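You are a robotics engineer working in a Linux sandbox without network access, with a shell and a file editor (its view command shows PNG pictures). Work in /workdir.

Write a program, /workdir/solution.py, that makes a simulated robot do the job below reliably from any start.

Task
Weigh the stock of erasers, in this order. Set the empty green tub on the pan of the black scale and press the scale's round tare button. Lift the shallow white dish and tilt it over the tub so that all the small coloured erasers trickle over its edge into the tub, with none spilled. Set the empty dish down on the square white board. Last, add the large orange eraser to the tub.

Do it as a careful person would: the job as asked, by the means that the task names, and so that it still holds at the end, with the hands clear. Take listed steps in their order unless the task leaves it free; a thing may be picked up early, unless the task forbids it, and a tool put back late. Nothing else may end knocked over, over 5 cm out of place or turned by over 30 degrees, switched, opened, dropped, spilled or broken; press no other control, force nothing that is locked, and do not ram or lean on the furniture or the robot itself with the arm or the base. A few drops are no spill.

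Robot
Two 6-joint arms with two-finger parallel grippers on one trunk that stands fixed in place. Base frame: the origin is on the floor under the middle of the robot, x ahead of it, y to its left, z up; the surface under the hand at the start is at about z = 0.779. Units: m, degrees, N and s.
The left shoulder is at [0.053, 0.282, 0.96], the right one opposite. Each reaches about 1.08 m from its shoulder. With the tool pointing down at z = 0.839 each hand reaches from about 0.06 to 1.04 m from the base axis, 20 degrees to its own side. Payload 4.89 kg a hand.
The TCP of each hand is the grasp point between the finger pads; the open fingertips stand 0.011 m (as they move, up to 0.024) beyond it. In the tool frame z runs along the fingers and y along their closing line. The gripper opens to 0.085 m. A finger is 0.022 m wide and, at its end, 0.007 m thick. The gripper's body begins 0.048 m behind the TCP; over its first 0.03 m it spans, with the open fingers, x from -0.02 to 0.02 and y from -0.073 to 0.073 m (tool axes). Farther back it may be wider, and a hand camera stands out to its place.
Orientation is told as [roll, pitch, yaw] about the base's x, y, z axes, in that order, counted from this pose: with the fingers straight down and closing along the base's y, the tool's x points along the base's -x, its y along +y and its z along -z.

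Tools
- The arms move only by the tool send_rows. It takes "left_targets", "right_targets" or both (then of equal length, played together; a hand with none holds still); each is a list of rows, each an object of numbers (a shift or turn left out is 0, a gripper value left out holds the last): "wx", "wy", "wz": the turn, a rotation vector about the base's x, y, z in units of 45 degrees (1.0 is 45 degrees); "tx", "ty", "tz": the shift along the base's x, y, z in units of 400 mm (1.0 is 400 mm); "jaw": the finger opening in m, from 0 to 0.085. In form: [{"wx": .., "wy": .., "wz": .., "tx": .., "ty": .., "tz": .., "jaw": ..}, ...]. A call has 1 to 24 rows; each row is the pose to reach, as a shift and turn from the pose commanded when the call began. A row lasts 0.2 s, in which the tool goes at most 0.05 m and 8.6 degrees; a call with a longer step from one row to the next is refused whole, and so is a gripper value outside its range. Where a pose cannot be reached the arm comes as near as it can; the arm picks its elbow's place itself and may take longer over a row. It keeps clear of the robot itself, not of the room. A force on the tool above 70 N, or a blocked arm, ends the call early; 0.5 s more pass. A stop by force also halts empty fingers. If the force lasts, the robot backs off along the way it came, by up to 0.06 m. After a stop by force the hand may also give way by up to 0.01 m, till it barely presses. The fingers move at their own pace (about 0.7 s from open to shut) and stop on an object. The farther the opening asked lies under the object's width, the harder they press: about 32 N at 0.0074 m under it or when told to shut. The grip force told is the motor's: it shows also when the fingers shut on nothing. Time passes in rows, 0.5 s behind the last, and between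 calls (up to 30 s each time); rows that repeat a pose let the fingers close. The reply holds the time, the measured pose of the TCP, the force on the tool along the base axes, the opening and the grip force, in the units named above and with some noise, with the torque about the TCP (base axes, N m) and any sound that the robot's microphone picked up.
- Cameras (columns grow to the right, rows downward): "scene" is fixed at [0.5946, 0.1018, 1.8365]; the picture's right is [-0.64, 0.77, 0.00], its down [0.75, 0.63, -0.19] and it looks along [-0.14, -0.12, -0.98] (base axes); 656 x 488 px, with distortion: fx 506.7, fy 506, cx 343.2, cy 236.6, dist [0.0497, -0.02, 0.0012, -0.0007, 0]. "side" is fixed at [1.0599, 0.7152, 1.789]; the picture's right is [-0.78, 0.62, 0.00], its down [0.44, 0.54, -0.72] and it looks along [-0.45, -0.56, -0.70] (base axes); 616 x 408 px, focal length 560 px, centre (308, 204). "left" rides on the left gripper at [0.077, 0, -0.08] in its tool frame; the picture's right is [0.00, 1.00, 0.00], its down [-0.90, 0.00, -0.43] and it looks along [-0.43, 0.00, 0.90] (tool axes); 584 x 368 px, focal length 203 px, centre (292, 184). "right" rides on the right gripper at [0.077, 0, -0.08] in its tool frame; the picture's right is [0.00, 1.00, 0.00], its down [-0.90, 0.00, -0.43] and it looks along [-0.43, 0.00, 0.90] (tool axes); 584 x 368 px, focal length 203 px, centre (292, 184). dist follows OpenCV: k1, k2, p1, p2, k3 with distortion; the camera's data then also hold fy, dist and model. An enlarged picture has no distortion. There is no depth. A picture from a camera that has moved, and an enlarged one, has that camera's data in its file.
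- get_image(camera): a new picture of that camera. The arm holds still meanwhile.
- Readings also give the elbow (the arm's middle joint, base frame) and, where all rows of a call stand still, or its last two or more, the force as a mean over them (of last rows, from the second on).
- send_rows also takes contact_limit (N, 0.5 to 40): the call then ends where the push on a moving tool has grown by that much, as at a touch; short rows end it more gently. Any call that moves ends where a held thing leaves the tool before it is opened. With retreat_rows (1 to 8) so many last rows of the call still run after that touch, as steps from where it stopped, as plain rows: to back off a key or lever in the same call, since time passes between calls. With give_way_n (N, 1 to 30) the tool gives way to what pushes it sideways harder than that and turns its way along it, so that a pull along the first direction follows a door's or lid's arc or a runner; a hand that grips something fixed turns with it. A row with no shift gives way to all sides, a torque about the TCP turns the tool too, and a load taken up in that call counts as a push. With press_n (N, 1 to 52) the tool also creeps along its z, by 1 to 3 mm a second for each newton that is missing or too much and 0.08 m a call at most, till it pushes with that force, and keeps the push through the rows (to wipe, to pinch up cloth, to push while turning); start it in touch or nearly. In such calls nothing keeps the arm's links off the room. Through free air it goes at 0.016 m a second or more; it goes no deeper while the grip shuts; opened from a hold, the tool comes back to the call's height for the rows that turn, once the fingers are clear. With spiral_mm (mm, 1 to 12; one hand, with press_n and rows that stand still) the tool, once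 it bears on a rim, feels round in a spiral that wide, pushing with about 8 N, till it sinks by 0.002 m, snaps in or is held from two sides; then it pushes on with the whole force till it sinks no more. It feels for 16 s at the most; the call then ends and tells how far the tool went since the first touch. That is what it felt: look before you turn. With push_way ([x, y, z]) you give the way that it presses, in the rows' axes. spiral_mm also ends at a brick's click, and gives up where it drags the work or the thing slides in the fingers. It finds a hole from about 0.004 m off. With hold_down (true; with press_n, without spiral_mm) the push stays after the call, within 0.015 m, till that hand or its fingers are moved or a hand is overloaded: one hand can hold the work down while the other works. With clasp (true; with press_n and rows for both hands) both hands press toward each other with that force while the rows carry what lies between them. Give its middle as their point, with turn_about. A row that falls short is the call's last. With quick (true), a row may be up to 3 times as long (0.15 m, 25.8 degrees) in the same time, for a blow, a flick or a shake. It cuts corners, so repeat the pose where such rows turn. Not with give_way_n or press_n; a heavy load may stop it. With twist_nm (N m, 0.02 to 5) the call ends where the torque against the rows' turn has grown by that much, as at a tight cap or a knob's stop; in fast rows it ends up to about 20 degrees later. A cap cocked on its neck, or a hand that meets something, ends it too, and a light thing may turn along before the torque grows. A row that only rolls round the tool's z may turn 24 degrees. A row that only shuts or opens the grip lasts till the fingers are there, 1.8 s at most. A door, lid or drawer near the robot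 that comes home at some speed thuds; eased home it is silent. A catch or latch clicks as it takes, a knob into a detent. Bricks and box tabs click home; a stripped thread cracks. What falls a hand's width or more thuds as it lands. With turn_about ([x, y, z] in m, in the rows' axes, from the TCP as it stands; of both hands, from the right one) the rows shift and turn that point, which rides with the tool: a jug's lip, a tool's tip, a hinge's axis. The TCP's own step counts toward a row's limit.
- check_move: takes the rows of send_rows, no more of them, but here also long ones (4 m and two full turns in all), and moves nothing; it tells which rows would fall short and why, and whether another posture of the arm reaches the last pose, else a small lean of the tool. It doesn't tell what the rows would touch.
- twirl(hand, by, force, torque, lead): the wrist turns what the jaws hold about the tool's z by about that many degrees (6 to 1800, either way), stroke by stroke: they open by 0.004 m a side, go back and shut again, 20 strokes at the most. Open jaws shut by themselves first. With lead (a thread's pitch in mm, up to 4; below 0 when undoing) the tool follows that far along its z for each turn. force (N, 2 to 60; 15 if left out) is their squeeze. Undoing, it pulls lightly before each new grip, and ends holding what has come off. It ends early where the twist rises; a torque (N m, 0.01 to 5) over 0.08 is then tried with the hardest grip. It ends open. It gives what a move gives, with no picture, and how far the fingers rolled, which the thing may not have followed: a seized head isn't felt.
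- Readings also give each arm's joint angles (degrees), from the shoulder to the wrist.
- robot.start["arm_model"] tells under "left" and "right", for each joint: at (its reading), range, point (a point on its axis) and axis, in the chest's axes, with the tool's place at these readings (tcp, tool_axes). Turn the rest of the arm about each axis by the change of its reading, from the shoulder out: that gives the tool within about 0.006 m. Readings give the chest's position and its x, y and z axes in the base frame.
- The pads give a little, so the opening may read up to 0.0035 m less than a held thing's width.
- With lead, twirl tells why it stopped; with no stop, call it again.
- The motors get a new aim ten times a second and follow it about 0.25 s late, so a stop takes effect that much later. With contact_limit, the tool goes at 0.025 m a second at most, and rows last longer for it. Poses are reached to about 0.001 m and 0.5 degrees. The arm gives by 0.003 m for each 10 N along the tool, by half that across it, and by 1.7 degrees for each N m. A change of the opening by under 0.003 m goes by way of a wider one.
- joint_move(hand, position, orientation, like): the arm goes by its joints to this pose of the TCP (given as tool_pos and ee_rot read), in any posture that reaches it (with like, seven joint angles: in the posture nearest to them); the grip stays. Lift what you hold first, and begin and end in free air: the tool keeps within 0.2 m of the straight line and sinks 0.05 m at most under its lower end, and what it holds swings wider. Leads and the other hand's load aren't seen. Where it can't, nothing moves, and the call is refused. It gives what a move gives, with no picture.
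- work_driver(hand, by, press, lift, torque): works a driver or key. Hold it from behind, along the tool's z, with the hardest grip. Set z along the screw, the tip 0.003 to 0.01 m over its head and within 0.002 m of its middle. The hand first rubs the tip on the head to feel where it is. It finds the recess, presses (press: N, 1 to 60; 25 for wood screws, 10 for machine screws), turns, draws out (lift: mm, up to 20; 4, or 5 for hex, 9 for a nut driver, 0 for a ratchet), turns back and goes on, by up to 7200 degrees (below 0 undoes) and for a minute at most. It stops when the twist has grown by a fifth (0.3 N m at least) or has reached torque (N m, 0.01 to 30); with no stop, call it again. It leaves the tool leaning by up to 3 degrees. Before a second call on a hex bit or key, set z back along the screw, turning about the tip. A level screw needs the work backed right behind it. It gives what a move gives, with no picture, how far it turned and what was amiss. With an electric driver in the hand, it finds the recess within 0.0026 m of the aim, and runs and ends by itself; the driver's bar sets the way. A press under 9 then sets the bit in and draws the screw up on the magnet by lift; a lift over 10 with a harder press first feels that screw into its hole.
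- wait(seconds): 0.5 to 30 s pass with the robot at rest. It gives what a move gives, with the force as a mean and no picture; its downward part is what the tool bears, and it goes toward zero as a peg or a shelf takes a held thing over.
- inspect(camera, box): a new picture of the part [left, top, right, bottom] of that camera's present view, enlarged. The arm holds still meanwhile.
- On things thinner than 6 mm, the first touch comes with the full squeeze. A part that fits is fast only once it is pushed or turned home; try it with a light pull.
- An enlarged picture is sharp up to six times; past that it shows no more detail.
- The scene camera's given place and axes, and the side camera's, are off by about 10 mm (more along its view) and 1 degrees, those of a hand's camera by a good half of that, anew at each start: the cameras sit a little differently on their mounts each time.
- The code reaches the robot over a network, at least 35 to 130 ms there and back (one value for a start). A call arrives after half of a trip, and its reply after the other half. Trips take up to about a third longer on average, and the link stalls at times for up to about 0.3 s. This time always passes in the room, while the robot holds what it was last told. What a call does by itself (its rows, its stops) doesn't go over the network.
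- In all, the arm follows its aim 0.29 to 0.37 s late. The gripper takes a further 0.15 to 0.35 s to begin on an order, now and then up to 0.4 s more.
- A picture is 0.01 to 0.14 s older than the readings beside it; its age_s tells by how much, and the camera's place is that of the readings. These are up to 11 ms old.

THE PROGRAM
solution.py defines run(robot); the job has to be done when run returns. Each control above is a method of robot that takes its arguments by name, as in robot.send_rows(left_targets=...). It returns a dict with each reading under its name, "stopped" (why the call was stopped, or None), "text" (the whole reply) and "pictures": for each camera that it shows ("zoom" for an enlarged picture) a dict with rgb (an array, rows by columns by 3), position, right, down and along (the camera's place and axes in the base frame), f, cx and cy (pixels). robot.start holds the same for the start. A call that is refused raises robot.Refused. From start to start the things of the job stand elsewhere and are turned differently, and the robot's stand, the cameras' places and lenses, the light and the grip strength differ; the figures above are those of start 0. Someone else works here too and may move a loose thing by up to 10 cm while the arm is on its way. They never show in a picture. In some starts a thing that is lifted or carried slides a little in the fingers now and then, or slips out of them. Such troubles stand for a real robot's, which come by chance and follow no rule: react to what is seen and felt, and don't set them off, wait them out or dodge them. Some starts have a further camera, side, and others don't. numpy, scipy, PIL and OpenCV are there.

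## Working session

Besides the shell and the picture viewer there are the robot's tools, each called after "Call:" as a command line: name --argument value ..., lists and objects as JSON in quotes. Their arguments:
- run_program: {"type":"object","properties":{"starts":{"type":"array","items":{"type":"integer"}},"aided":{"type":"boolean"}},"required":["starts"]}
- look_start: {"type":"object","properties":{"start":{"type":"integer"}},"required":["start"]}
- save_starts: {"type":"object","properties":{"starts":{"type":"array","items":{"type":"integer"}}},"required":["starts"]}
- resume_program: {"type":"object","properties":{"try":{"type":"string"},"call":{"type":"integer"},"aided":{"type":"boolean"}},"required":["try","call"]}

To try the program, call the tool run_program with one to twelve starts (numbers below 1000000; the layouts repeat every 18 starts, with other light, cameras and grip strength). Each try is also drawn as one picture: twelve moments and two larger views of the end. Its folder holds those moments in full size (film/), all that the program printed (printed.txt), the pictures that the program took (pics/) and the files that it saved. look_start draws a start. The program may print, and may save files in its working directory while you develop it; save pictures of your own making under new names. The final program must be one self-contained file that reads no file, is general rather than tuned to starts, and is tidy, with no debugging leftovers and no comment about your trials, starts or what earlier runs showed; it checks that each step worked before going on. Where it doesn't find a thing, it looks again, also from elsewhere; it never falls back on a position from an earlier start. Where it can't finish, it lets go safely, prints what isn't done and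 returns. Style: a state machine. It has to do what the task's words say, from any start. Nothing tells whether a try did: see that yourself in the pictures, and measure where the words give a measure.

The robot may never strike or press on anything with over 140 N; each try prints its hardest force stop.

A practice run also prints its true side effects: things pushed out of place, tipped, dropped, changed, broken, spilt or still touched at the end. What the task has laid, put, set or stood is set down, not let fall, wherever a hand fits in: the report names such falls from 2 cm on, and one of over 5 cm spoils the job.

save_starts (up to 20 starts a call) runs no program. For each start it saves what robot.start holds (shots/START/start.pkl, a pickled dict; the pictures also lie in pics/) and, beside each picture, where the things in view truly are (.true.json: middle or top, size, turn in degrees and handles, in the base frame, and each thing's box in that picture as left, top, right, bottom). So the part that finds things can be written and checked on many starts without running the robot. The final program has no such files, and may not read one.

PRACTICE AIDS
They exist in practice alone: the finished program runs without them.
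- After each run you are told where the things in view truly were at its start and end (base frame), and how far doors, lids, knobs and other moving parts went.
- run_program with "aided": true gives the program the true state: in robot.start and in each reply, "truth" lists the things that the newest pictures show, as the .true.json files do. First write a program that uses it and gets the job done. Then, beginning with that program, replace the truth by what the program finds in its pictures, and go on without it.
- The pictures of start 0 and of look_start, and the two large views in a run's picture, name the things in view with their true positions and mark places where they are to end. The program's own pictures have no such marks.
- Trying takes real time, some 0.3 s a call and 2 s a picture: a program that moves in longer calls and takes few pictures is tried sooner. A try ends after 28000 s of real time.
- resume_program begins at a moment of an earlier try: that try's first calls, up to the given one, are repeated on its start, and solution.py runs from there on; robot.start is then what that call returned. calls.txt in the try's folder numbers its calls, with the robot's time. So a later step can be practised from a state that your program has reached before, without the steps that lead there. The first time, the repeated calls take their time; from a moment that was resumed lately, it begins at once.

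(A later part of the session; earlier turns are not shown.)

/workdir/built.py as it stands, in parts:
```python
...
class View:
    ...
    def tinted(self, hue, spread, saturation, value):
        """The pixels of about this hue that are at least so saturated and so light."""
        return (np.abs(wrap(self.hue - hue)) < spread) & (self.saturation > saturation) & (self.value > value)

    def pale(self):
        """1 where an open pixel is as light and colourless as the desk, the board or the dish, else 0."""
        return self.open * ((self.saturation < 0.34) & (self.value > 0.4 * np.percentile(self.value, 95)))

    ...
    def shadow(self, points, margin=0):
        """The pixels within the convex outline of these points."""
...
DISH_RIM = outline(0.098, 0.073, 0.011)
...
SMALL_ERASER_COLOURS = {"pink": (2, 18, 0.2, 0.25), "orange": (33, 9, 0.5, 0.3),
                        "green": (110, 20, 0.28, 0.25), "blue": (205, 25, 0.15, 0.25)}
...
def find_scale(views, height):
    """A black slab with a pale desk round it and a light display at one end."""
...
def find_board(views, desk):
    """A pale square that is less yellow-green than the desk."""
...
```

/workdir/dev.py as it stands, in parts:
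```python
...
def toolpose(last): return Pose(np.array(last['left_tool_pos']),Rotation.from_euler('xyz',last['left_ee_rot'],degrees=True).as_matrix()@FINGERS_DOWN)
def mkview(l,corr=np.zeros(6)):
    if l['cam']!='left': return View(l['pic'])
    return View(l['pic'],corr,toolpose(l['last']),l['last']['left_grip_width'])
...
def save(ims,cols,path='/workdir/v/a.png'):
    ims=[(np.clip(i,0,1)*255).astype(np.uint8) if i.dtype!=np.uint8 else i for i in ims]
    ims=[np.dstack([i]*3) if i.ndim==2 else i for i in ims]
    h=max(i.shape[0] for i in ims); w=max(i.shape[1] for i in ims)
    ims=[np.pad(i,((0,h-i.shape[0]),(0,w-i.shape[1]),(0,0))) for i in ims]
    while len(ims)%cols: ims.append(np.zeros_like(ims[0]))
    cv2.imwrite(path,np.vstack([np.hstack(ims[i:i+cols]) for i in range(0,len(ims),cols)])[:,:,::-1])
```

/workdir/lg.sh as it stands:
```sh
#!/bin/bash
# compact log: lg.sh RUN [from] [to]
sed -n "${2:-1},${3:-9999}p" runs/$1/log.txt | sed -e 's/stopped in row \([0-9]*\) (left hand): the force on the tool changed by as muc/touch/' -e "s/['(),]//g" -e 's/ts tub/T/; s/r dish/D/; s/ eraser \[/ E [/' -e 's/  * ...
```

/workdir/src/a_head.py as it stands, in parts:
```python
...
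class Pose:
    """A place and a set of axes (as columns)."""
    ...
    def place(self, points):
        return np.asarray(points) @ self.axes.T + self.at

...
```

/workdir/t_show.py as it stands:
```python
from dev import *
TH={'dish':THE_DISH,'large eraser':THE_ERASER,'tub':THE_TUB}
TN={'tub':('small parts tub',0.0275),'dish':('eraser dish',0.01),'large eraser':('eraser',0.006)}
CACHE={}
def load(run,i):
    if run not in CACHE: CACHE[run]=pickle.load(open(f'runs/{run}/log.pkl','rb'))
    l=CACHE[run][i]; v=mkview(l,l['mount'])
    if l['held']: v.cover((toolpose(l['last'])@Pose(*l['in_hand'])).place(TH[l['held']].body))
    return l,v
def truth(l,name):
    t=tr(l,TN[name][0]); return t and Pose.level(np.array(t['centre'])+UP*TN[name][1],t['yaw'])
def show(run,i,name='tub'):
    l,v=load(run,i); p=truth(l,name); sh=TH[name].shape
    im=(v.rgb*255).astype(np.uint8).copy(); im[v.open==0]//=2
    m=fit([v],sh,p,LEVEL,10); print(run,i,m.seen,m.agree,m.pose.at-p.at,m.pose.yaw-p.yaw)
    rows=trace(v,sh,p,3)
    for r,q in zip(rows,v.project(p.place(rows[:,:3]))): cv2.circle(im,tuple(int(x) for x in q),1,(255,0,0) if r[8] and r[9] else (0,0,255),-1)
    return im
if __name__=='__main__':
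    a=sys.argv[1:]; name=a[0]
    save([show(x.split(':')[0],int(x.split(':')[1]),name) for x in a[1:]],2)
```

Call:
run_program --starts '[16,19,20,24,25,26,27,28]' --aided true

```text
start 16: the program ran to its end; ended at 198 s after 110 calls; force stops 0; side effects: none; picture: runs/009_start16/film.png
truly, at the start (base frame, m): small parts tub middle [0.631, -0.219, 0.812], turned -160.0 degrees; kitchen scale pan top [0.658, 0.13, 0.778], turned -90.0 degrees; kitchen scale tare button middle [0.554, 0.075, 0.779], slid to -0.0 (shut 0.0, open 0.002); eraser dish middle [0.42, 0.13, 0.77], turned -90.0 degrees; small block eraser middle [0.408, 0.15, 0.768], turned -90.0 degrees; small block eraser middle [0.408, 0.11, 0.768], turned -90.0 degrees; small block eraser middle [0.434, 0.15, 0.768], turned -90.0 degrees; small block eraser middle [0.434, 0.11, 0.768], turned -90.0 degrees; square work board middle [0.611, -0.151, 0.782], turned -89.0 degrees; eraser middle [0.878, 0.132, 0.766], turned 69.0 degrees; electric pencil sharpener middle [0.423, 0.341, 0.84], turned -96.0 degrees; small barrel plug middle [0.414, 0.287, 0.781], turned -6.0 degrees; kitchen scale middle [0.64, 0.13, 0.769], turned -90.0 degrees; unsharpened pencil middle [0.568, -0.018, 0.789], turned -176.0 degrees; unsharpened pencil middle [0.571, -0.038, 0.789], turned -177.0 degrees; sticky note middle [0.6, -0.152, 0.785], turned -84.0 degrees
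truly, at the end (base frame, m): small parts tub middle [0.658, 0.133, 0.805], turned -108.0 degrees; kitchen scale pan top [0.658, 0.13, 0.778], turned -90.0 degrees; kitchen scale tare button middle [0.554, 0.075, 0.779], slid to -0.0 (shut 0.0, open 0.002); eraser dish middle [0.64, -0.222, 0.795], turned -163.0 degrees; small block eraser middle [0.643, 0.125, 0.786], turned -114.0 degrees; small block eraser middle [0.656, 0.154, 0.786], turned 73.0 degrees; small block eraser middle [0.668, 0.124, 0.786], turned -107.0 degrees; small block eraser middle [0.678, 0.154, 0.786], turned 73.0 degrees; square work board middle [0.611, -0.151, 0.782], turned -89.0 degrees; eraser middle [0.657, 0.134, 0.797], turned 163.0 degrees; sticky note middle [0.6, -0.152, 0.785], turned -84.0 degrees; sharpened pencil middle [0.559, -0.105, 0.789], turned -174.0 degrees; sharpened pencil middle [0.556, -0.084, 0.789], turned -176.0 degrees; unsharpened pencil middle [0.574, -0.064, 0.789], turned -177.0 degrees; unsharpened pencil middle [0.574, -0.056, 0.789], turned -177.0 degrees; unsharpened pencil middle [0.575, -0.047, 0.789], turned -177.0 degrees
truly, parts that move: kitchen scale tare button slides from 0 (shut) to 2 (open) mm: -0 at the start, -0 to 1.5 on the way, -0 at the end; clamp lever turns from -3 (shut) to 75 (open) degrees: -0.5 at the start, -0.5 to -0.5 on the way, -0.5 at the end
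Done.

start 19: the program ran to its end; ended at 163 s after 118 calls; force stops 0; side effects: none; picture: runs/009_start19/film.png
truly, at the start (base frame, m): small parts tub middle [0.603, -0.198, 0.813], turned -2.0 degrees; kitchen scale pan top [0.658, 0.13, 0.778], turned -90.0 degrees; kitchen scale tare button middle [0.554, 0.075, 0.779], slid to -0.0 (shut 0.0, open 0.002); eraser dish middle [0.42, 0.13, 0.77], turned -90.0 degrees; small block eraser middle [0.408, 0.15, 0.768], turned -90.0 degrees; small block eraser middle [0.408, 0.11, 0.768], turned -90.0 degrees; small block eraser middle [0.434, 0.15, 0.768], turned -90.0 degrees; small block eraser middle [0.434, 0.11, 0.768], turned -90.0 degrees; square work board middle [0.611, -0.151, 0.782], turned -89.0 degrees; eraser middle [0.846, 0.124, 0.766], turned 30.0 degrees; shavings bin middle [0.41, 0.353, 0.859], turned -96.0 degrees; electric pencil sharpener middle [0.423, 0.341, 0.84], turned -96.0 degrees; small barrel plug middle [0.414, 0.287, 0.781], turned -6.0 degrees; kitchen scale middle [0.64, 0.13, 0.769], turned -90.0 degrees; sharpener lead middle [0.498, 0.422, 0.771]; unsharpened pencil middle [0.568, -0.018, 0.789], turned -176.0 degrees
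truly, at the end (base frame, m): small parts tub middle [0.658, 0.133, 0.805], turned 73.0 degrees; kitchen scale pan top [0.658, 0.13, 0.778], turned -90.0 degrees; kitchen scale tare button middle [0.554, 0.075, 0.779], slid to -0.0 (shut 0.0, open 0.002); eraser dish middle [0.641, -0.222, 0.795], turned -163.0 degrees; small block eraser middle [0.643, 0.13, 0.786], turned -107.0 degrees; small block eraser middle [0.652, 0.159, 0.786], turned 72.0 degrees; small block eraser middle [0.667, 0.121, 0.786], turned -106.0 degrees; small block eraser middle [0.677, 0.151, 0.786], turned 75.0 degrees; square work board middle [0.611, -0.151, 0.782], turned -89.0 degrees; eraser middle [0.846, 0.124, 0.766], turned 30.0 degrees; sticky note middle [0.6, -0.152, 0.785], turned -84.0 degrees; sharpened pencil middle [0.559, -0.105, 0.789], turned -174.0 degrees; sharpened pencil middle [0.556, -0.084, 0.789], turned -176.0 degrees; unsharpened pencil middle [0.574, -0.064, 0.789], turned -177.0 degrees; unsharpened pencil middle [0.574, -0.056, 0.789], turned -177.0 degrees; unsharpened pencil middle [0.575, -0.047, 0.789], turned -177.0 degrees
truly, parts that move: kitchen scale tare button slides from 0 (shut) to 2 (open) mm: -0 at the start, -0 to 1.4 on the way, -0 at the end
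PUT_DISH: the arm fell short of its aim
TAKE_DISH: the dish is out of reach
TAKE_DISH: the dish is out of reach
TAKE_DISH: the dish is out of reach
TAKE_DISH: the dish is out of reach
TAKE_DISH: the dish is out of reach
TAKE_DISH: the dish is out of reach
TAKE_DISH: the dish is out of reach
Not done: pour the small erasers into the tub; set the dish on the board; add the large eraser

start 20: the program ran to its end; ended at 226 s after 135 calls; force stops 0; side effects: none; picture: runs/009_start20/film.png
truly, at the start (base frame, m): small parts tub middle [0.619, -0.197, 0.812], turned -23.0 degrees; kitchen scale pan top [0.708, 0.18, 0.778], turned -90.0 degrees; kitchen scale tare button middle [0.604, 0.125, 0.779], slid to -0.0 (shut 0.0, open 0.002); eraser dish middle [0.47, 0.18, 0.77], turned -90.0 degrees; small block eraser middle [0.458, 0.2, 0.768], turned -90.0 degrees; small block eraser middle [0.458, 0.16, 0.768], turned -90.0 degrees; small block eraser middle [0.484, 0.2, 0.768], turned -90.0 degrees; small block eraser middle [0.484, 0.16, 0.768], turned -90.0 degrees; square work board middle [0.661, -0.101, 0.782], turned -89.0 degrees; eraser middle [0.893, 0.226, 0.766], turned -86.0 degrees; electric pencil sharpener middle [0.473, 0.391, 0.84], turned -96.0 degrees; small barrel plug middle [0.464, 0.337, 0.781], turned -6.0 degrees; unsharpened pencil middle [0.619, 0.032, 0.789], turned -176.0 degrees; kitchen scale middle [0.69, 0.18, 0.769], turned -90.0 degrees; unsharpened pencil middle [0.621, 0.012, 0.789], turned -177.0 degrees; unsharpened pencil middle [0.625, 0.003, 0.789], turned -177.0 degrees
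truly, at the end (base frame, m): small parts tub middle [0.709, 0.181, 0.805], turned 76.0 degrees; kitchen scale pan top [0.708, 0.18, 0.778], turned -90.0 degrees; kitchen scale tare button middle [0.604, 0.125, 0.779], slid to -0.0 (shut 0.0, open 0.002); eraser dish middle [0.71, -0.164, 0.795], turned -136.0 degrees; small block eraser middle [0.691, 0.172, 0.786], turned -104.0 degrees; small block eraser middle [0.699, 0.204, 0.786], turned 75.0 degrees; small block eraser middle [0.716, 0.166, 0.786], turned -104.0 degrees; small block eraser middle [0.726, 0.203, 0.786], turned 76.0 degrees; square work board middle [0.661, -0.101, 0.782], turned -89.0 degrees; eraser middle [0.701, 0.182, 0.797], turned -106.0 degrees; sticky note middle [0.65, -0.102, 0.785], turned -84.0 degrees; sharpened pencil middle [0.609, -0.055, 0.789], turned -174.0 degrees; sharpened pencil middle [0.606, -0.034, 0.789], turned -176.0 degrees; unsharpened pencil middle [0.624, -0.014, 0.789], turned -177.0 degrees; unsharpened pencil middle [0.624, -0.006, 0.789], turned -177.0 degrees; unsharpened pencil middle [0.625, 0.003, 0.789], turned -177.0 degrees
truly, parts that move: kitchen scale tare button slides from 0 (shut) to 2 (open) mm: -0 at the start, -0 to 1.5 on the way, -0 at the end; clamp lever turns from -3 (shut) to 75 (open) degrees: -0.5 at the start, -0.5 to -0.5 on the way, -0.5 at the end
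Done.

start 24: the program ran to its end; ended at 342 s after 212 calls; force stops 0; side effects: none; picture: runs/009_start24/film.png
truly, at the start (base frame, m): small parts tub middle [0.722, -0.171, 0.812], turned -10.0 degrees; kitchen scale pan top [0.708, 0.18, 0.778], turned -90.0 degrees; kitchen scale tare button middle [0.604, 0.125, 0.779], slid to -0.0 (shut 0.0, open 0.002); eraser dish middle [0.47, 0.18, 0.77], turned -90.0 degrees; small block eraser middle [0.458, 0.2, 0.768], turned -90.0 degrees; small block eraser middle [0.458, 0.16, 0.768], turned -90.0 degrees; small block eraser middle [0.484, 0.2, 0.768], turned -90.0 degrees; small block eraser middle [0.484, 0.16, 0.768], turned -90.0 degrees; square work board middle [0.662, -0.101, 0.782], turned -89.0 degrees; eraser middle [0.898, 0.275, 0.766], turned -97.0 degrees; electric pencil sharpener middle [0.473, 0.391, 0.84], turned -96.0 degrees; small barrel plug middle [0.464, 0.337, 0.781], turned -6.0 degrees; steel ruler middle [0.453, -0.071, 0.78], turned -90.0 degrees; sharpener lead middle [0.548, 0.472, 0.771]; kitchen scale middle [0.69, 0.18, 0.769], turned -90.0 degrees; sharpened pencil middle [0.609, -0.055, 0.789], turned -174.0 degrees
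truly, at the end (base frame, m): small parts tub middle [0.711, 0.18, 0.805], turned -102.0 degrees; kitchen scale pan top [0.708, 0.18, 0.778], turned -90.0 degrees; kitchen scale tare button middle [0.604, 0.125, 0.779], slid to -0.0 (shut 0.0, open 0.002); eraser dish middle [0.47, 0.179, 0.77], turned -90.0 degrees; small block eraser middle [0.697, 0.174, 0.786], turned -102.0 degrees; small block eraser middle [0.705, 0.206, 0.786], turned 73.0 degrees; small block eraser middle [0.723, 0.17, 0.786], turned -103.0 degrees; small block eraser middle [0.73, 0.203, 0.786], turned 77.0 degrees; square work board middle [0.662, -0.101, 0.782], turned -89.0 degrees; eraser middle [0.898, 0.275, 0.766], turned -97.0 degrees; small barrel plug middle [0.464, 0.337, 0.781], turned -6.0 degrees; unsharpened pencil middle [0.618, 0.032, 0.789], turned -176.0 degrees; unsharpened pencil middle [0.621, 0.012, 0.789], turned -177.0 degrees; unsharpened pencil middle [0.625, 0.003, 0.789], turned -177.0 degrees; electric pencil sharpener middle [0.473, 0.391, 0.84], turned -96.0 degrees; unsharpened pencil middle [0.624, -0.005, 0.789], turned -177.0 degrees
truly, parts that move: kitchen scale tare button slides from 0 (shut) to 2 (open) mm: -0 at the start, -0 to 1.5 on the way, -0 at the end
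Not done: pour the small erasers into the tub; set the dish on the board; add the large eraser

start 25: the program ran to its end; ended at 208 s after 119 calls; force stops 0; side effects: none; picture: runs/009_start25/film.png
truly, at the start (base frame, m): small parts tub middle [0.673, -0.244, 0.812], turned -100.0 degrees; kitchen scale pan top [0.708, 0.13, 0.778], turned -90.0 degrees; kitchen scale tare button middle [0.604, 0.075, 0.779], slid to -0.0 (shut 0.0, open 0.002); eraser dish middle [0.47, 0.13, 0.77], turned -90.0 degrees; small block eraser middle [0.458, 0.15, 0.768], turned -90.0 degrees; small block eraser middle [0.458, 0.11, 0.768], turned -90.0 degrees; small block eraser middle [0.484, 0.15, 0.768], turned -90.0 degrees; small block eraser middle [0.484, 0.11, 0.768], turned -90.0 degrees; square work board middle [0.661, -0.151, 0.782], turned -89.0 degrees; eraser middle [0.915, 0.168, 0.766], turned -62.0 degrees; electric pencil sharpener middle [0.473, 0.341, 0.84], turned -96.0 degrees; kitchen scale middle [0.69, 0.13, 0.769], turned -90.0 degrees; small barrel plug middle [0.464, 0.287, 0.781], turned -6.0 degrees; unsharpened pencil middle [0.618, -0.018, 0.789], turned -176.0 degrees; unsharpened pencil middle [0.621, -0.038, 0.789], turned -177.0 degrees; unsharpened pencil middle [0.625, -0.047, 0.789], turned -177.0 degrees
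truly, at the end (base frame, m): small parts tub middle [0.673, -0.244, 0.812], turned -100.0 degrees; kitchen scale pan top [0.708, 0.13, 0.778], turned -90.0 degrees; kitchen scale tare button middle [0.604, 0.075, 0.779], slid to -0.0 (shut 0.0, open 0.002); eraser dish middle [0.47, 0.13, 0.77], turned -90.0 degrees; small block eraser middle [0.458, 0.15, 0.768], turned -90.0 degrees; small block eraser middle [0.458, 0.11, 0.768], turned -90.0 degrees; small block eraser middle [0.484, 0.15, 0.768], turned -90.0 degrees; small block eraser middle [0.484, 0.11, 0.768], turned -90.0 degrees; square work board middle [0.661, -0.151, 0.782], turned -89.0 degrees; eraser middle [0.915, 0.168, 0.766], turned -62.0 degrees; sticky note middle [0.65, -0.152, 0.785], turned -84.0 degrees; sharpened pencil middle [0.609, -0.105, 0.789], turned -174.0 degrees; sharpened pencil middle [0.606, -0.084, 0.789], turned -176.0 degrees; unsharpened pencil middle [0.624, -0.064, 0.789], turned -177.0 degrees; unsharpened pencil middle [0.624, -0.056, 0.789], turned -177.0 degrees; unsharpened pencil middle [0.625, -0.047, 0.789], turned -177.0 degrees
truly, parts that move: kitchen scale tare button slides from 0 (shut) to 2 (open) mm: -0 at the start, -0 to -0 on the way, -0 at the end
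SURVEY: the scale or the board is not to be seen
SURVEY: the arm fell short of its aim
SURVEY: the scale or the board is not to be seen
SURVEY: the scale or the board is not to be seen
SURVEY: the arm fell short of its aim
SURVEY: the scale or the board is not to be seen
SURVEY: the scale or the board is not to be seen
SURVEY: the arm fell short of its aim
Not done: set the tub on the scale; tare the scale; pour the small erasers into the tub; set the dish on the board; add the large eraser

start 26: the program ran to its end; ended at 290 s after 173 calls; force stops 0; side effects: none; picture: runs/009_start26/film.png
truly, at the start (base frame, m): small parts tub middle [0.696, -0.2, 0.812], turned -130.0 degrees; kitchen scale pan top [0.708, 0.18, 0.778], turned -90.0 degrees; kitchen scale tare button middle [0.604, 0.125, 0.779], slid to -0.0 (shut 0.0, open 0.002); eraser dish middle [0.47, 0.18, 0.77], turned -90.0 degrees; small block eraser middle [0.458, 0.2, 0.768], turned -90.0 degrees; small block eraser middle [0.458, 0.16, 0.768], turned -90.0 degrees; small block eraser middle [0.484, 0.2, 0.768], turned -90.0 degrees; small block eraser middle [0.484, 0.16, 0.768], turned -90.0 degrees; square work board middle [0.661, -0.101, 0.782], turned -89.0 degrees; eraser middle [0.882, 0.23, 0.766], turned -100.0 degrees; shavings bin middle [0.46, 0.403, 0.859], turned -96.0 degrees; electric pencil sharpener middle [0.473, 0.391, 0.84], turned -96.0 degrees; small barrel plug middle [0.464, 0.337, 0.781], turned -6.0 degrees; kitchen scale middle [0.69, 0.18, 0.769], turned -90.0 degrees; unsharpened pencil middle [0.619, 0.032, 0.789], turned -176.0 degrees
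truly, at the end (base frame, m): small parts tub middle [0.707, 0.181, 0.805], turned -104.0 degrees; kitchen scale pan top [0.708, 0.18, 0.778], turned -90.0 degrees; kitchen scale tare button middle [0.604, 0.125, 0.779], slid to -0.0 (shut 0.0, open 0.002); eraser dish middle [0.691, -0.174, 0.795], turned -158.0 degrees; small block eraser middle [0.693, 0.174, 0.791], turned -104.0 degrees; small block eraser middle [0.7, 0.202, 0.786], turned 70.0 degrees; small block eraser middle [0.718, 0.171, 0.786], turned -106.0 degrees; small block eraser middle [0.727, 0.201, 0.786], turned 80.0 degrees; square work board middle [0.661, -0.101, 0.782], turned -89.0 degrees; eraser middle [0.709, 0.179, 0.804], turned -15.0 degrees; sticky note middle [0.65, -0.102, 0.785], turned -84.0 degrees; sharpened pencil middle [0.609, -0.055, 0.789], turned -174.0 degrees; sharpened pencil middle [0.606, -0.034, 0.789], turned -176.0 degrees; unsharpened pencil middle [0.624, -0.014, 0.789], turned -177.0 degrees; unsharpened pencil middle [0.624, -0.006, 0.789], turned -177.0 degrees; unsharpened pencil middle [0.625, 0.003, 0.789], turned -177.0 degrees
truly, parts that move: kitchen scale tare button slides from 0 (shut) to 2 (open) mm: -0 at the start, -0 to 1.5 on the way, -0 at the end; clamp lever turns from -3 (shut) to 75 (open) degrees: -0.5 at the start, -0.5 to -0.5 on the way, -0.5 at the end
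TARE: something is in the way of the tare button
TAKE_DISH: it slipped out of the fingers
ADD_ERASER: it slipped out of the fingers
Done.

start 27: the program ran to its end; ended at 220 s after 128 calls; force stops 0; side effects: none; picture: runs/009_start27/film.png
truly, at the start (base frame, m): small parts tub middle [0.648, -0.2, 0.812], turned -152.0 degrees; kitchen scale pan top [0.658, 0.18, 0.778], turned -90.0 degrees; kitchen scale tare button middle [0.554, 0.125, 0.779], slid to -0.0 (shut 0.0, open 0.002); eraser dish middle [0.42, 0.18, 0.77], turned -90.0 degrees; small block eraser middle [0.408, 0.2, 0.768], turned -90.0 degrees; small block eraser middle [0.408, 0.16, 0.768], turned -90.0 degrees; small block eraser middle [0.434, 0.2, 0.768], turned -90.0 degrees; small block eraser middle [0.434, 0.16, 0.768], turned -90.0 degrees; square work board middle [0.611, -0.101, 0.782], turned -89.0 degrees; eraser middle [0.852, 0.221, 0.766], turned -77.0 degrees; shavings bin middle [0.41, 0.403, 0.859], turned -96.0 degrees; electric pencil sharpener middle [0.423, 0.391, 0.84], turned -96.0 degrees; sticky note middle [0.6, -0.102, 0.785], turned -84.0 degrees; sharpened pencil middle [0.559, -0.055, 0.789], turned -174.0 degrees; steel ruler middle [0.403, -0.071, 0.78], turned -90.0 degrees; thick cable connector middle [0.584, -0.474, 0.788], turned 27.0 degrees
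truly, at the end (base frame, m): small parts tub middle [0.657, 0.18, 0.805], turned -106.0 degrees; kitchen scale pan top [0.658, 0.18, 0.778], turned -90.0 degrees; kitchen scale tare button middle [0.554, 0.125, 0.779], slid to -0.0 (shut 0.0, open 0.002); eraser dish middle [0.638, -0.173, 0.795], turned -161.0 degrees; small block eraser middle [0.641, 0.175, 0.791], turned -107.0 degrees; small block eraser middle [0.649, 0.203, 0.786], turned 73.0 degrees; small block eraser middle [0.666, 0.168, 0.791], turned -108.0 degrees; small block eraser middle [0.672, 0.196, 0.786], turned 72.0 degrees; square work board middle [0.611, -0.101, 0.782], turned -89.0 degrees; eraser middle [0.655, 0.179, 0.804], turned -17.0 degrees; sticky note middle [0.6, -0.102, 0.785], turned -84.0 degrees; sharpened pencil middle [0.559, -0.055, 0.789], turned -174.0 degrees; sharpened pencil middle [0.556, -0.034, 0.789], turned -176.0 degrees; unsharpened pencil middle [0.574, -0.014, 0.789], turned -177.0 degrees; unsharpened pencil middle [0.574, -0.006, 0.789], turned -177.0 degrees; unsharpened pencil middle [0.575, 0.003, 0.789], turned -177.0 degrees
truly, parts that move: kitchen scale tare button slides from 0 (shut) to 2 (open) mm: -0 at the start, -0 to 1.5 on the way, -0 at the end; clamp lever turns from -3 (shut) to 75 (open) degrees: -0.5 at the start, -0.5 to -0.5 on the way, -0.5 at the end
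Done.

start 28: the program ran to its end; ended at 191 s after 109 calls; force stops 0; side effects: none; picture: runs/009_start28/film.png
truly, at the start (base frame, m): small parts tub middle [0.765, -0.185, 0.812], turned -95.0 degrees; kitchen scale pan top [0.758, 0.18, 0.778], turned -90.0 degrees; kitchen scale tare button middle [0.654, 0.125, 0.779], slid to -0.0 (shut 0.0, open 0.002); eraser dish middle [0.52, 0.18, 0.77], turned -90.0 degrees; small block eraser middle [0.508, 0.2, 0.768], turned -90.0 degrees; small block eraser middle [0.508, 0.16, 0.768], turned -90.0 degrees; small block eraser middle [0.534, 0.2, 0.768], turned -90.0 degrees; small block eraser middle [0.534, 0.16, 0.768], turned -90.0 degrees; square work board middle [0.712, -0.101, 0.782], turned -89.0 degrees; eraser middle [0.895, 0.23, 0.766], turned 88.0 degrees; steel ruler middle [0.503, -0.071, 0.78], turned -90.0 degrees; sharpened pencil middle [0.659, -0.055, 0.789], turned -174.0 degrees; sticky note middle [0.7, -0.102, 0.785], turned -84.0 degrees; sharpened pencil middle [0.656, -0.034, 0.789], turned -176.0 degrees; shavings bin middle [0.51, 0.403, 0.859], turned -96.0 degrees; electric pencil sharpener middle [0.523, 0.391, 0.84], turned -96.0 degrees
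truly, at the end (base frame, m): small parts tub middle [0.757, 0.182, 0.805], turned -101.0 degrees; kitchen scale pan top [0.758, 0.18, 0.778], turned -90.0 degrees; kitchen scale tare button middle [0.654, 0.125, 0.779], slid to -0.0 (shut 0.0, open 0.002); eraser dish middle [0.738, -0.173, 0.795], turned -156.0 degrees; small block eraser middle [0.743, 0.174, 0.786], turned -101.0 degrees; small block eraser middle [0.748, 0.204, 0.786], turned 80.0 degrees; small block eraser middle [0.768, 0.167, 0.786], turned -100.0 degrees; small block eraser middle [0.776, 0.207, 0.786], turned 84.0 degrees; square work board middle [0.711, -0.101, 0.782], turned -89.0 degrees; eraser middle [0.755, 0.181, 0.797], turned 169.0 degrees; sticky note middle [0.7, -0.102, 0.785], turned -84.0 degrees; sharpened pencil middle [0.659, -0.055, 0.789], turned -174.0 degrees; sharpened pencil middle [0.656, -0.034, 0.789], turned -176.0 degrees; unsharpened pencil middle [0.674, -0.014, 0.789], turned -177.0 degrees; unsharpened pencil middle [0.674, -0.005, 0.789], turned -177.0 degrees; unsharpened pencil middle [0.675, 0.003, 0.789], turned -177.0 degrees
truly, parts that move: kitchen scale tare button slides from 0 (shut) to 2 (open) mm: -0 at the start, -0 to 1.5 on the way, -0 at the end; clamp lever turns from -3 (shut) to 75 (open) degrees: -0.5 at the start, -0.5 to -0.5 on the way, -0.5 at the end
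Done.
```

```bash
cd /workdir; n=$(grep -n "== put_dish" runs/009_start19/log.txt | head -1 | cut -d: -f1); ./lg.sh 009_start19 $n $((n+14)); tail -3 runs/009_start19/calls.txt; echo; n=$(grep -n "== pour" runs/009_start24/log.txt | head -1 | cut -d: -f1); ./lg.sh 009_start24 $n $((n+34)) | grep -v " pic " ; echo; ./lg.sh 009_start25 1 24 | grep -v " pic "; echo; grep -n -A6 "== tare" runs/009_start26/log.txt | head -12 | cut -c1-200
```

```text
 125.1 == put_dish
 129.7 pic 24 T [0.658 0.133 0.805] y73.0 t0; D [0.642 -0.22 0.812] y-163.0 t7; E [0.846 0.124 0.766] y30.0 t0;
 129.7 gauge [0.6416 -0.2204 0.8214] y18 t3 slide [-4.0 -0.0 4.0] [0.0 -7.0 -0.0] 0.0748
 131.3 stop touch [] [0.615 -0.2301 0.8042] [0.3 -0.4 1.6]
 139.9 free_hand "Setbackthe arm fell short of its aim"
 139.9 == take_dish
 139.9 check left hand would fall short: row 1 row 1: the arm would meet the robots body; short by 0.121 m and 0.0 degrees; another posture of the arm reaches the last po
 139.9 check left hand would fall short: row 1 row 1: the arm would meet the robots body; short by 0.121 m and 0.0 degrees; another posture of the arm reaches the last po
 142.8 free_hand "Setbackthe dish is out of reach"
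 142.8 == take_dish
 142.8 check left hand would fall short: row 1 row 1: the arm would meet the robots body; short by 0.121 m and 0.0 degrees; another posture of the arm reaches the last po
 142.8 check left hand would fall short: row 1 row 1: the arm would meet the robots body; short by 0.121 m and 0.0 degrees; another posture of the arm reaches the last po
 145.8 free_hand "Setbackthe dish is out of reach"
 145.8 == take_dish
 145.8 check left hand would fall short: row 1 row 1: the arm would meet the robots body; short by 0.121 m and 0.0 degrees; another posture of the arm reaches the last po
116 161.5 s send_rows
117 162.4 s send_rows
118 163.2 s send_rows

 100.7 == pour
 100.7 erasers_in_dish [blue green orange pink]
 108.1 gauge [0.6918 0.1 0.8633] y77 t3 slide [-1.0 -0.0 -1.0] [-0.0 -1.0 0.0] 0.0746
 108.1 follow_tub True [0.7096 0.1781 0.8332] y77 t0
 111.1 gauge [0.6952 0.1081 0.8869] y77 t35 slide [-2.0 -0.0 -0.0] [-0.0 -1.0 0.0] 0.0746
 111.1 follow_tub True [0.7096 0.1781 0.8332] y77 t0
 114.1 gauge [0.6998 0.133 0.8938] y77 t70 slide [-2.0 0.0 1.0] [0.0 1.0 0.0] 0.0746
 114.1 follow_tub True [0.7096 0.1781 0.8332] y77 t0
 117.2 gauge [0.7029 0.1508 0.8923] y-103 t92 slide [0.0 1.0 -2.0] [0.0 -3.0 0.0] 0.0746
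 117.2 stop [heard: thud thud] [0.7061 0.1599 0.9138] [-0.1 -0.3 -0.1]
 120.0 gauge [0.7063 0.1585 0.8899] y-103 t102 slide [0.0 1.0 -2.0] [0.0 -3.0 0.0] 0.0746
 123.2 gauge [0.7066 0.1704 0.886] y-103 t113 slide [-2.0 -0.0 -0.0] [0.0 4.0 0.0] 0.0746
 123.2 erasers_in_dish [orange]
 125.8 gauge [0.7098 0.1807 0.8792] y-103 t135 slide [-1.0 -0.0 -0.0] [0.0 -0.0 0.0] 0.0746
 125.8 erasers_in_dish [orange]
 132.3 == pour
 132.3 erasers_in_dish []
 136.4 gauge [0.6922 0.1003 0.8622] y77 t1 slide [-1.0 0.0 -1.0] [0.0 -1.0 0.0] 0.0746
 136.4 follow_tub True [0.7096 0.1781 0.8332] y77 t0
 139.4 gauge [0.6937 0.1087 0.8861] y77 t36 slide [-2.0 -0.0 -0.0] [0.0 -1.0 0.0] 0.0746
 139.4 follow_tub True [0.7096 0.1781 0.8332] y77 t0
 142.4 gauge [0.7008 0.1327 0.8952] y77 t70 slide [-3.0 -0.0 1.0] [0.0 1.0 0.0] 0.0746
 142.4 follow_tub True [0.7096 0.1781 0.8332] y77 t0

 0.0 == survey
 26.2 mount [0.0064 -0.0062 -0.0061 -0.0003 0.4215 0.2808] 56
 31.2 free_hand "Setbackthe scale or the board is not to be seen"
 31.2 == survey
 54.0 free_hand "Setbackthe arm fell short of its aim"
 54.0 == survey

25:  60.5 == tare
26-  65.3    pic 11 ts tub [0.706, 0.181, 0.805] y-102.0 t0; r dish [0.47, 0.18, 0.77] y-90.0 t0; eraser [0.882, 0.23, 0.766] y-100.0 t0;
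27-  65.3    follow_tub (True, '[0.7076, 0.1823, 0.8318] y77 t0')
28-  67.0    stop stopped in row 18 (left hand): the force on the tool changed by as muc [] [0.6067, 0.1256, 0.817] [-0.1, -0.9, 0.6]
29-  73.3    free_hand ("Setback('something is in the way of the tare button')",)
30:  73.3 == tare
31-  75.2    pic 12 ts tub [0.651, 0.194, 0.805] y-102.0 t0; r dish [0.47, 0.18, 0.77] y-90.0 t0; eraser [0.882, 0.23, 0.766] y-100.0 t0;
32-  75.2    follow_tub (False, '[0.7076, 0.1823, 0.8318] y77 t0')
33-  80.7    pic 13 ts tub [0.651, 0.194, 0.805] y-102.0 t0; r dish [0.47, 0.18, 0.77] y-90.0 t0; eraser [0.882, 0.23, 0.766] y-100.0 t0;
34-  80.7    spot ('tub', '[0.652, 0.1938, 0.8318] y78 t0')
35-  80.7 == place_tub
36-  80.7    choose_grip ('tub', 10, [-0.0, -26.0, -13.0])
```

```bash
cd /workdir && cat > t_x.py <<'E'
from t_show import *
ims=[]
run='009_start24'; load(run,0); L=CACHE[run]
idx=[i for i,l in enumerate(L) if l['tag']=='pour'][6:8]
for i in idx:
    l,v=load(run,i); hp=toolpose(l['last'])@Pose(*L[i+1]['in_hand'])
    w=v.shadow(hp.place(DISH_RIM[0]*0.94)); m=v.tinted(*SMALL_ERASER_COLOURS['orange'])&w
    im=v.rgb.copy(); im[m]=[0,0,1]; im[cv2.morphologyEx(np.uint8(w),cv2.MORPH_GRADIENT,None)>0]=[1,0,0]; ims.append(im); print(m.sum(),np.median(v.saturation[m]),np.median(v.value[m]))
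run='009_start25'; load(run,0); L=CACHE[run]
mount=L[8]['mount']; V=[mkview(l,mount) for l in L[:7]]
print('scale',find_scale(V,0.779)); print('board',find_board(V,0.76))
ims+=[V[0].rgb,V[0].pale()]
ims+=[cv2.resize(cv2.imread(f)[...,::-1],(584,368)) for f in sorted(glob.glob('runs/009_start19/film/*'))[-2:]]
print(sorted(glob.glob('runs/009_start19/film/*')))
L=pickle.load(open('runs/009_start19/log.pkl','rb')); print(L[24]['last']['left_joint angles'],L[24]['last']['left_elbow'])
save(ims,2)
E
python t_x.py; grep -m1 "robot's body" runs/009_start19/log.txt; cat kin.py | head -40
```

```text
1495 0.5227271 0.33333334
2112 0.51612884 0.32941177
scale Pose(at=array([0.6904, 0.1299, 0.7786]), axes=array([[ 1.    ,  0.0001,  0.    ],
       [-0.0001,  1.    ,  0.    ],
       [ 0.    ,  0.    ,  1.    ]]))
board None
['runs/009_start19/film/00_0s.png', 'runs/009_start19/film/01_13s.png', 'runs/009_start19/film/02_32s.png', 'runs/009_start19/film/03_44s.png', 'runs/009_start19/film/04_58s.png', 'runs/009_start19/film/05_71s.png', 'runs/009_start19/film/06_89s.png', 'runs/009_start19/film/07_100s.png', 'runs/009_start19/film/08_114s.png', 'runs/009_start19/film/09_130s.png', 'runs/009_start19/film/10_153s.png', 'runs/009_start19/film/11_163s.png']
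[53.6, 65.2, 0.0, 62.5, 156.6, 144.3, -124.5] [0.2825, 0.1051, 1.1373]
 139.9    check left hand would fall short: row 1 (row 1: the arm would meet the robot's body; short by 0.121 m and 0.0 degrees; another posture of the arm reaches the last pos
import numpy as np
from scipy.spatial.transform import Rotation as Rot
R0=np.diag([-1.,1,-1])
def axrot(axis,deg):
    a=np.asarray(axis,float); a=a/np.linalg.norm(a); t=np.radians(deg)
    K=np.array([[0,-a[2],a[1]],[a[2],0,-a[0]],[-a[1],a[0],0]])
    return np.eye(3)+np.sin(t)*K+(1-np.cos(t))*K@K
class Arm:
    def __init__(s,start,hand):
        m=start['arm_model'][hand]; J=[0,1,3,4,5,6]; c=np.array(start['chest position'])
        s.q0=np.array(m['at'])[J]; s.range=np.array(m['range'])[J]
        s.pt=np.array(m['point'])[J]+c; s.ax=np.array(m['axis'])[J]
        s.tcp=np.array(m['tcp'])+c; s.R=np.array(m['tool_axes']).T
    def fk(s,q):
        R=np.eye(3); t=np.zeros(3); pts=[];axs=[]
        for p,a,d in zip(s.pt,s.ax,q-s.q0):
            pts.append(R@p+t); axs.append(R@a)
            Q=axrot(a,d); t=t+R@(p-Q@p); R=R@Q
        return R@s.tcp+t,R@s.R,np.array(pts),np.array(axs)
    def ik(s,p,R,q):
        q=np.array(q,float)
        for i in range(60):
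            p1,R1,pts,axs=s.fk(q)
            e=np.r_[p-p1,0.3*Rot.from_matrix(R@R1.T).as_rotvec()]
            if np.linalg.norm(e)<2e-4: return q
            Jm=np.r_[np.cross(axs,p1-pts).T,0.3*axs.T]
            dq=np.degrees(Jm.T@np.linalg.solve(Jm@Jm.T+1e-5*np.eye(6),e))
            q+=dq*min(1,15/np.abs(dq).max())
        return None
```

View /workdir/v/a.png

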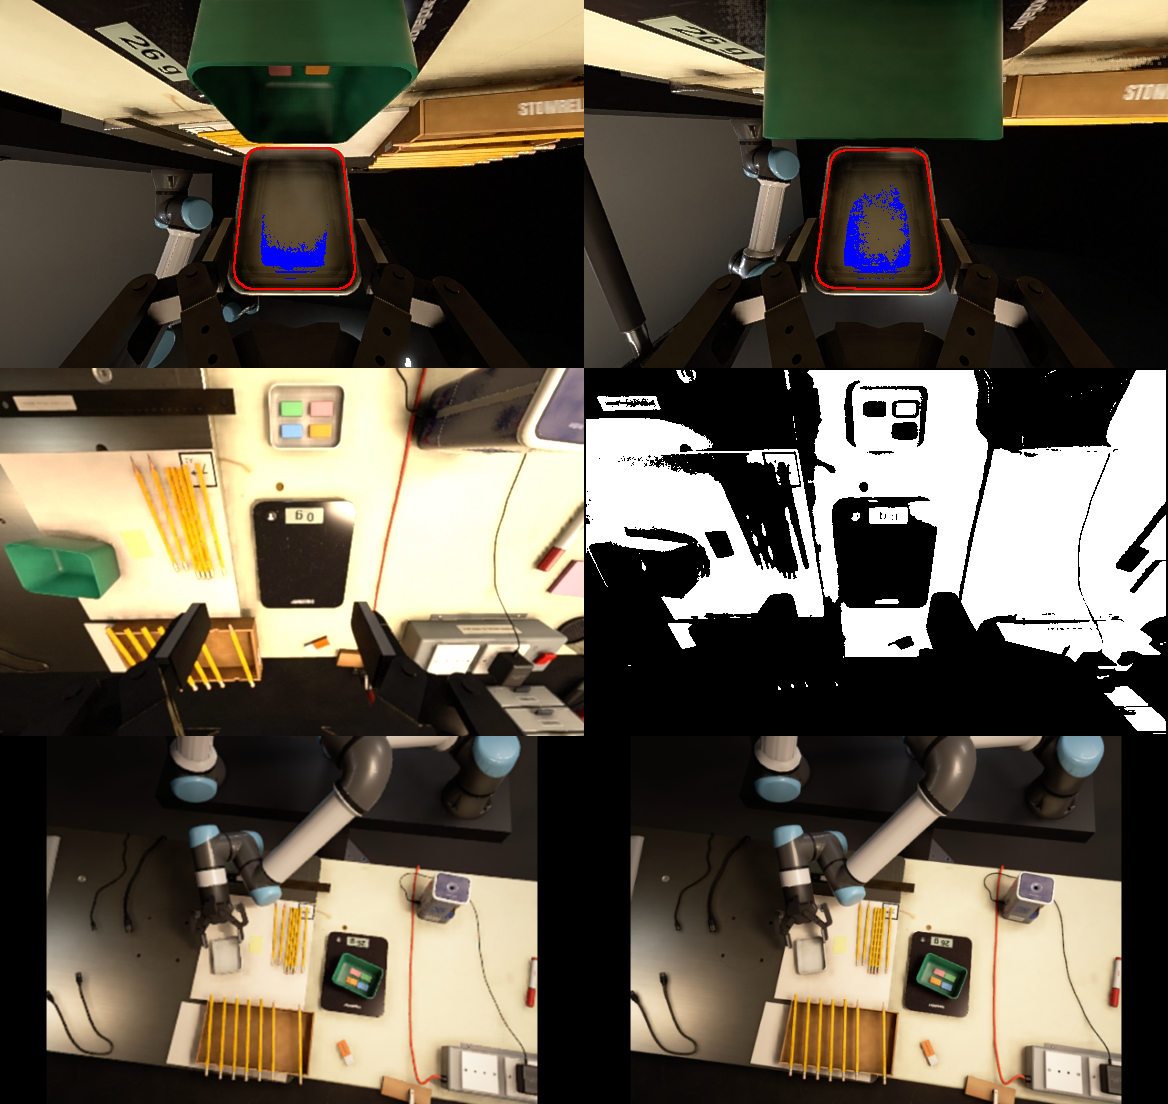

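Call:
save_starts --starts '[200,201,202,203,204,205,206,207,208,209,210,211,212,213,214,215,216,217,218,219]'

```text
shots/200: start.pkl, pics/000_scene.true.json, pics/000_right.true.json, pics/000_left.true.json, pics/000_side.true.json
shots/201: start.pkl, pics/000_scene.true.json, pics/000_right.true.json, pics/000_left.true.json, pics/000_side.true.json
shots/202: start.pkl, pics/000_scene.true.json, pics/000_right.true.json, pics/000_left.true.json, pics/000_side.true.json
shots/203: start.pkl, pics/000_scene.true.json, pics/000_right.true.json, pics/000_left.true.json, pics/000_side.true.json
shots/204: start.pkl, pics/000_scene.true.json, pics/000_right.true.json, pics/000_left.true.json, pics/000_side.true.json
shots/205: start.pkl, pics/000_scene.true.json, pics/000_right.true.json, pics/000_left.true.json, pics/000_side.true.json
shots/206: start.pkl, pics/000_scene.true.json, pics/000_right.true.json, pics/000_left.true.json, pics/000_side.true.json
shots/207: start.pkl, pics/000_scene.true.json, pics/000_right.true.json, pics/000_left.true.json, pics/000_side.true.json
shots/208: start.pkl, pics/000_scene.true.json, pics/000_right.true.json, pics/000_left.true.json, pics/000_side.true.json
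shots/209: start.pkl, pics/000_scene.true.json, pics/000_right.true.json, pics/000_left.true.json, pics/000_side.true.json
shots/210: start.pkl, pics/000_scene.true.json, pics/000_right.true.json, pics/000_left.true.json, pics/000_side.true.json
shots/211: start.pkl, pics/000_scene.true.json, pics/000_right.true.json, pics/000_left.true.json, pics/000_side.true.json
shots/212: start.pkl, pics/000_scene.true.json, pics/000_right.true.json, pics/000_left.true.json, pics/000_side.true.json
shots/213: start.pkl, pics/000_scene.true.json, pics/000_right.true.json, pics/000_left.true.json, pics/000_side.true.json
shots/214: start.pkl, pics/000_scene.true.json, pics/000_right.true.json, pics/000_left.true.json, pics/000_side.true.json
shots/215: start.pkl, pics/000_scene.true.json, pics/000_right.true.json, pics/000_left.true.json, pics/000_side.true.json
shots/216: start.pkl, pics/000_scene.true.json, pics/000_right.true.json, pics/000_left.true.json, pics/000_side.true.json
shots/217: start.pkl, pics/000_scene.true.json, pics/000_right.true.json, pics/000_left.true.json, pics/000_side.true.json
shots/218: start.pkl, pics/000_scene.true.json, pics/000_right.true.json, pics/000_left.true.json, pics/000_side.true.json
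shots/219: start.pkl, pics/000_scene.true.json, pics/000_right.true.json, pics/000_left.true.json, pics/000_side.true.json
```

Call:
save_starts --starts '[220,221,222,223,224,225,226,227,228,229,230,231,232,233,234,235,236,237,238,25]'

```text
shots/220: start.pkl, pics/000_scene.true.json, pics/000_right.true.json, pics/000_left.true.json, pics/000_side.true.json
shots/221: start.pkl, pics/000_scene.true.json, pics/000_right.true.json, pics/000_left.true.json, pics/000_side.true.json
shots/222: start.pkl, pics/000_scene.true.json, pics/000_right.true.json, pics/000_left.true.json, pics/000_side.true.json
shots/223: start.pkl, pics/000_scene.true.json, pics/000_right.true.json, pics/000_left.true.json, pics/000_side.true.json
shots/224: start.pkl, pics/000_scene.true.json, pics/000_right.true.json, pics/000_left.true.json, pics/000_side.true.json
shots/225: start.pkl, pics/000_scene.true.json, pics/000_right.true.json, pics/000_left.true.json, pics/000_side.true.json
shots/226: start.pkl, pics/000_scene.true.json, pics/000_right.true.json, pics/000_left.true.json, pics/000_side.true.json
shots/227: start.pkl, pics/000_scene.true.json, pics/000_right.true.json, pics/000_left.true.json, pics/000_side.true.json
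shots/228: start.pkl, pics/000_scene.true.json, pics/000_right.true.json, pics/000_left.true.json, pics/000_side.true.json
shots/229: start.pkl, pics/000_scene.true.json, pics/000_right.true.json, pics/000_left.true.json, pics/000_side.true.json
shots/230: start.pkl, pics/000_scene.true.json, pics/000_right.true.json, pics/000_left.true.json, pics/000_side.true.json
shots/231: start.pkl, pics/000_scene.true.json, pics/000_right.true.json, pics/000_left.true.json, pics/000_side.true.json
shots/232: start.pkl, pics/000_scene.true.json, pics/000_right.true.json, pics/000_left.true.json, pics/000_side.true.json
shots/233: start.pkl, pics/000_scene.true.json, pics/000_right.true.json, pics/000_left.true.json, pics/000_side.true.json
shots/234: start.pkl, pics/000_scene.true.json, pics/000_right.true.json, pics/000_left.true.json, pics/000_side.true.json
shots/235: start.pkl, pics/000_scene.true.json, pics/000_right.true.json, pics/000_left.true.json, pics/000_side.true.json
shots/236: start.pkl, pics/000_scene.true.json, pics/000_right.true.json, pics/000_left.true.json, pics/000_side.true.json
shots/237: start.pkl, pics/000_scene.true.json, pics/000_right.true.json, pics/000_left.true.json, pics/000_side.true.json
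shots/238: start.pkl, pics/000_scene.true.json, pics/000_right.true.json, pics/000_left.true.json, pics/000_side.true.json
shots/25: start.pkl, pics/000_scene.true.json, pics/000_right.true.json, pics/000_left.true.json, pics/000_side.true.json
```

Call:
save_starts --starts '[240,241,242,243,244,245,246,247,248,249,250,251,252,253,254,255,256,257,258,259]'

```text
shots/240: start.pkl, pics/000_scene.true.json, pics/000_right.true.json, pics/000_left.true.json, pics/000_side.true.json
shots/241: start.pkl, pics/000_scene.true.json, pics/000_right.true.json, pics/000_left.true.json, pics/000_side.true.json
shots/242: start.pkl, pics/000_scene.true.json, pics/000_right.true.json, pics/000_left.true.json, pics/000_side.true.json
shots/243: start.pkl, pics/000_scene.true.json, pics/000_right.true.json, pics/000_left.true.json, pics/000_side.true.json
shots/244: start.pkl, pics/000_scene.true.json, pics/000_right.true.json, pics/000_left.true.json, pics/000_side.true.json
shots/245: start.pkl, pics/000_scene.true.json, pics/000_right.true.json, pics/000_left.true.json, pics/000_side.true.json
shots/246: start.pkl, pics/000_scene.true.json, pics/000_right.true.json, pics/000_left.true.json, pics/000_side.true.json
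shots/247: start.pkl, pics/000_scene.true.json, pics/000_right.true.json, pics/000_left.true.json, pics/000_side.true.json
shots/248: start.pkl, pics/000_scene.true.json, pics/000_right.true.json, pics/000_left.true.json, pics/000_side.true.json
shots/249: start.pkl, pics/000_scene.true.json, pics/000_right.true.json, pics/000_left.true.json, pics/000_side.true.json
shots/250: start.pkl, pics/000_scene.true.json, pics/000_right.true.json, pics/000_left.true.json, pics/000_side.true.json
shots/251: start.pkl, pics/000_scene.true.json, pics/000_right.true.json, pics/000_left.true.json, pics/000_side.true.json
shots/252: start.pkl, pics/000_scene.true.json, pics/000_right.true.json, pics/000_left.true.json, pics/000_side.true.json
shots/253: start.pkl, pics/000_scene.true.json, pics/000_right.true.json, pics/000_left.true.json, pics/000_side.true.json
shots/254: start.pkl, pics/000_scene.true.json, pics/000_right.true.json, pics/000_left.true.json, pics/000_side.true.json
shots/255: start.pkl, pics/000_scene.true.json, pics/000_right.true.json, pics/000_left.true.json, pics/000_side.true.json
shots/256: start.pkl, pics/000_scene.true.json, pics/000_right.true.json, pics/000_left.true.json, pics/000_side.true.json
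shots/257: start.pkl, pics/000_scene.true.json, pics/000_right.true.json, pics/000_left.true.json, pics/000_side.true.json
shots/258: start.pkl, pics/000_scene.true.json, pics/000_right.true.json, pics/000_left.true.json, pics/000_side.true.json
shots/259: start.pkl, pics/000_scene.true.json, pics/000_right.true.json, pics/000_left.true.json, pics/000_side.true.json
```

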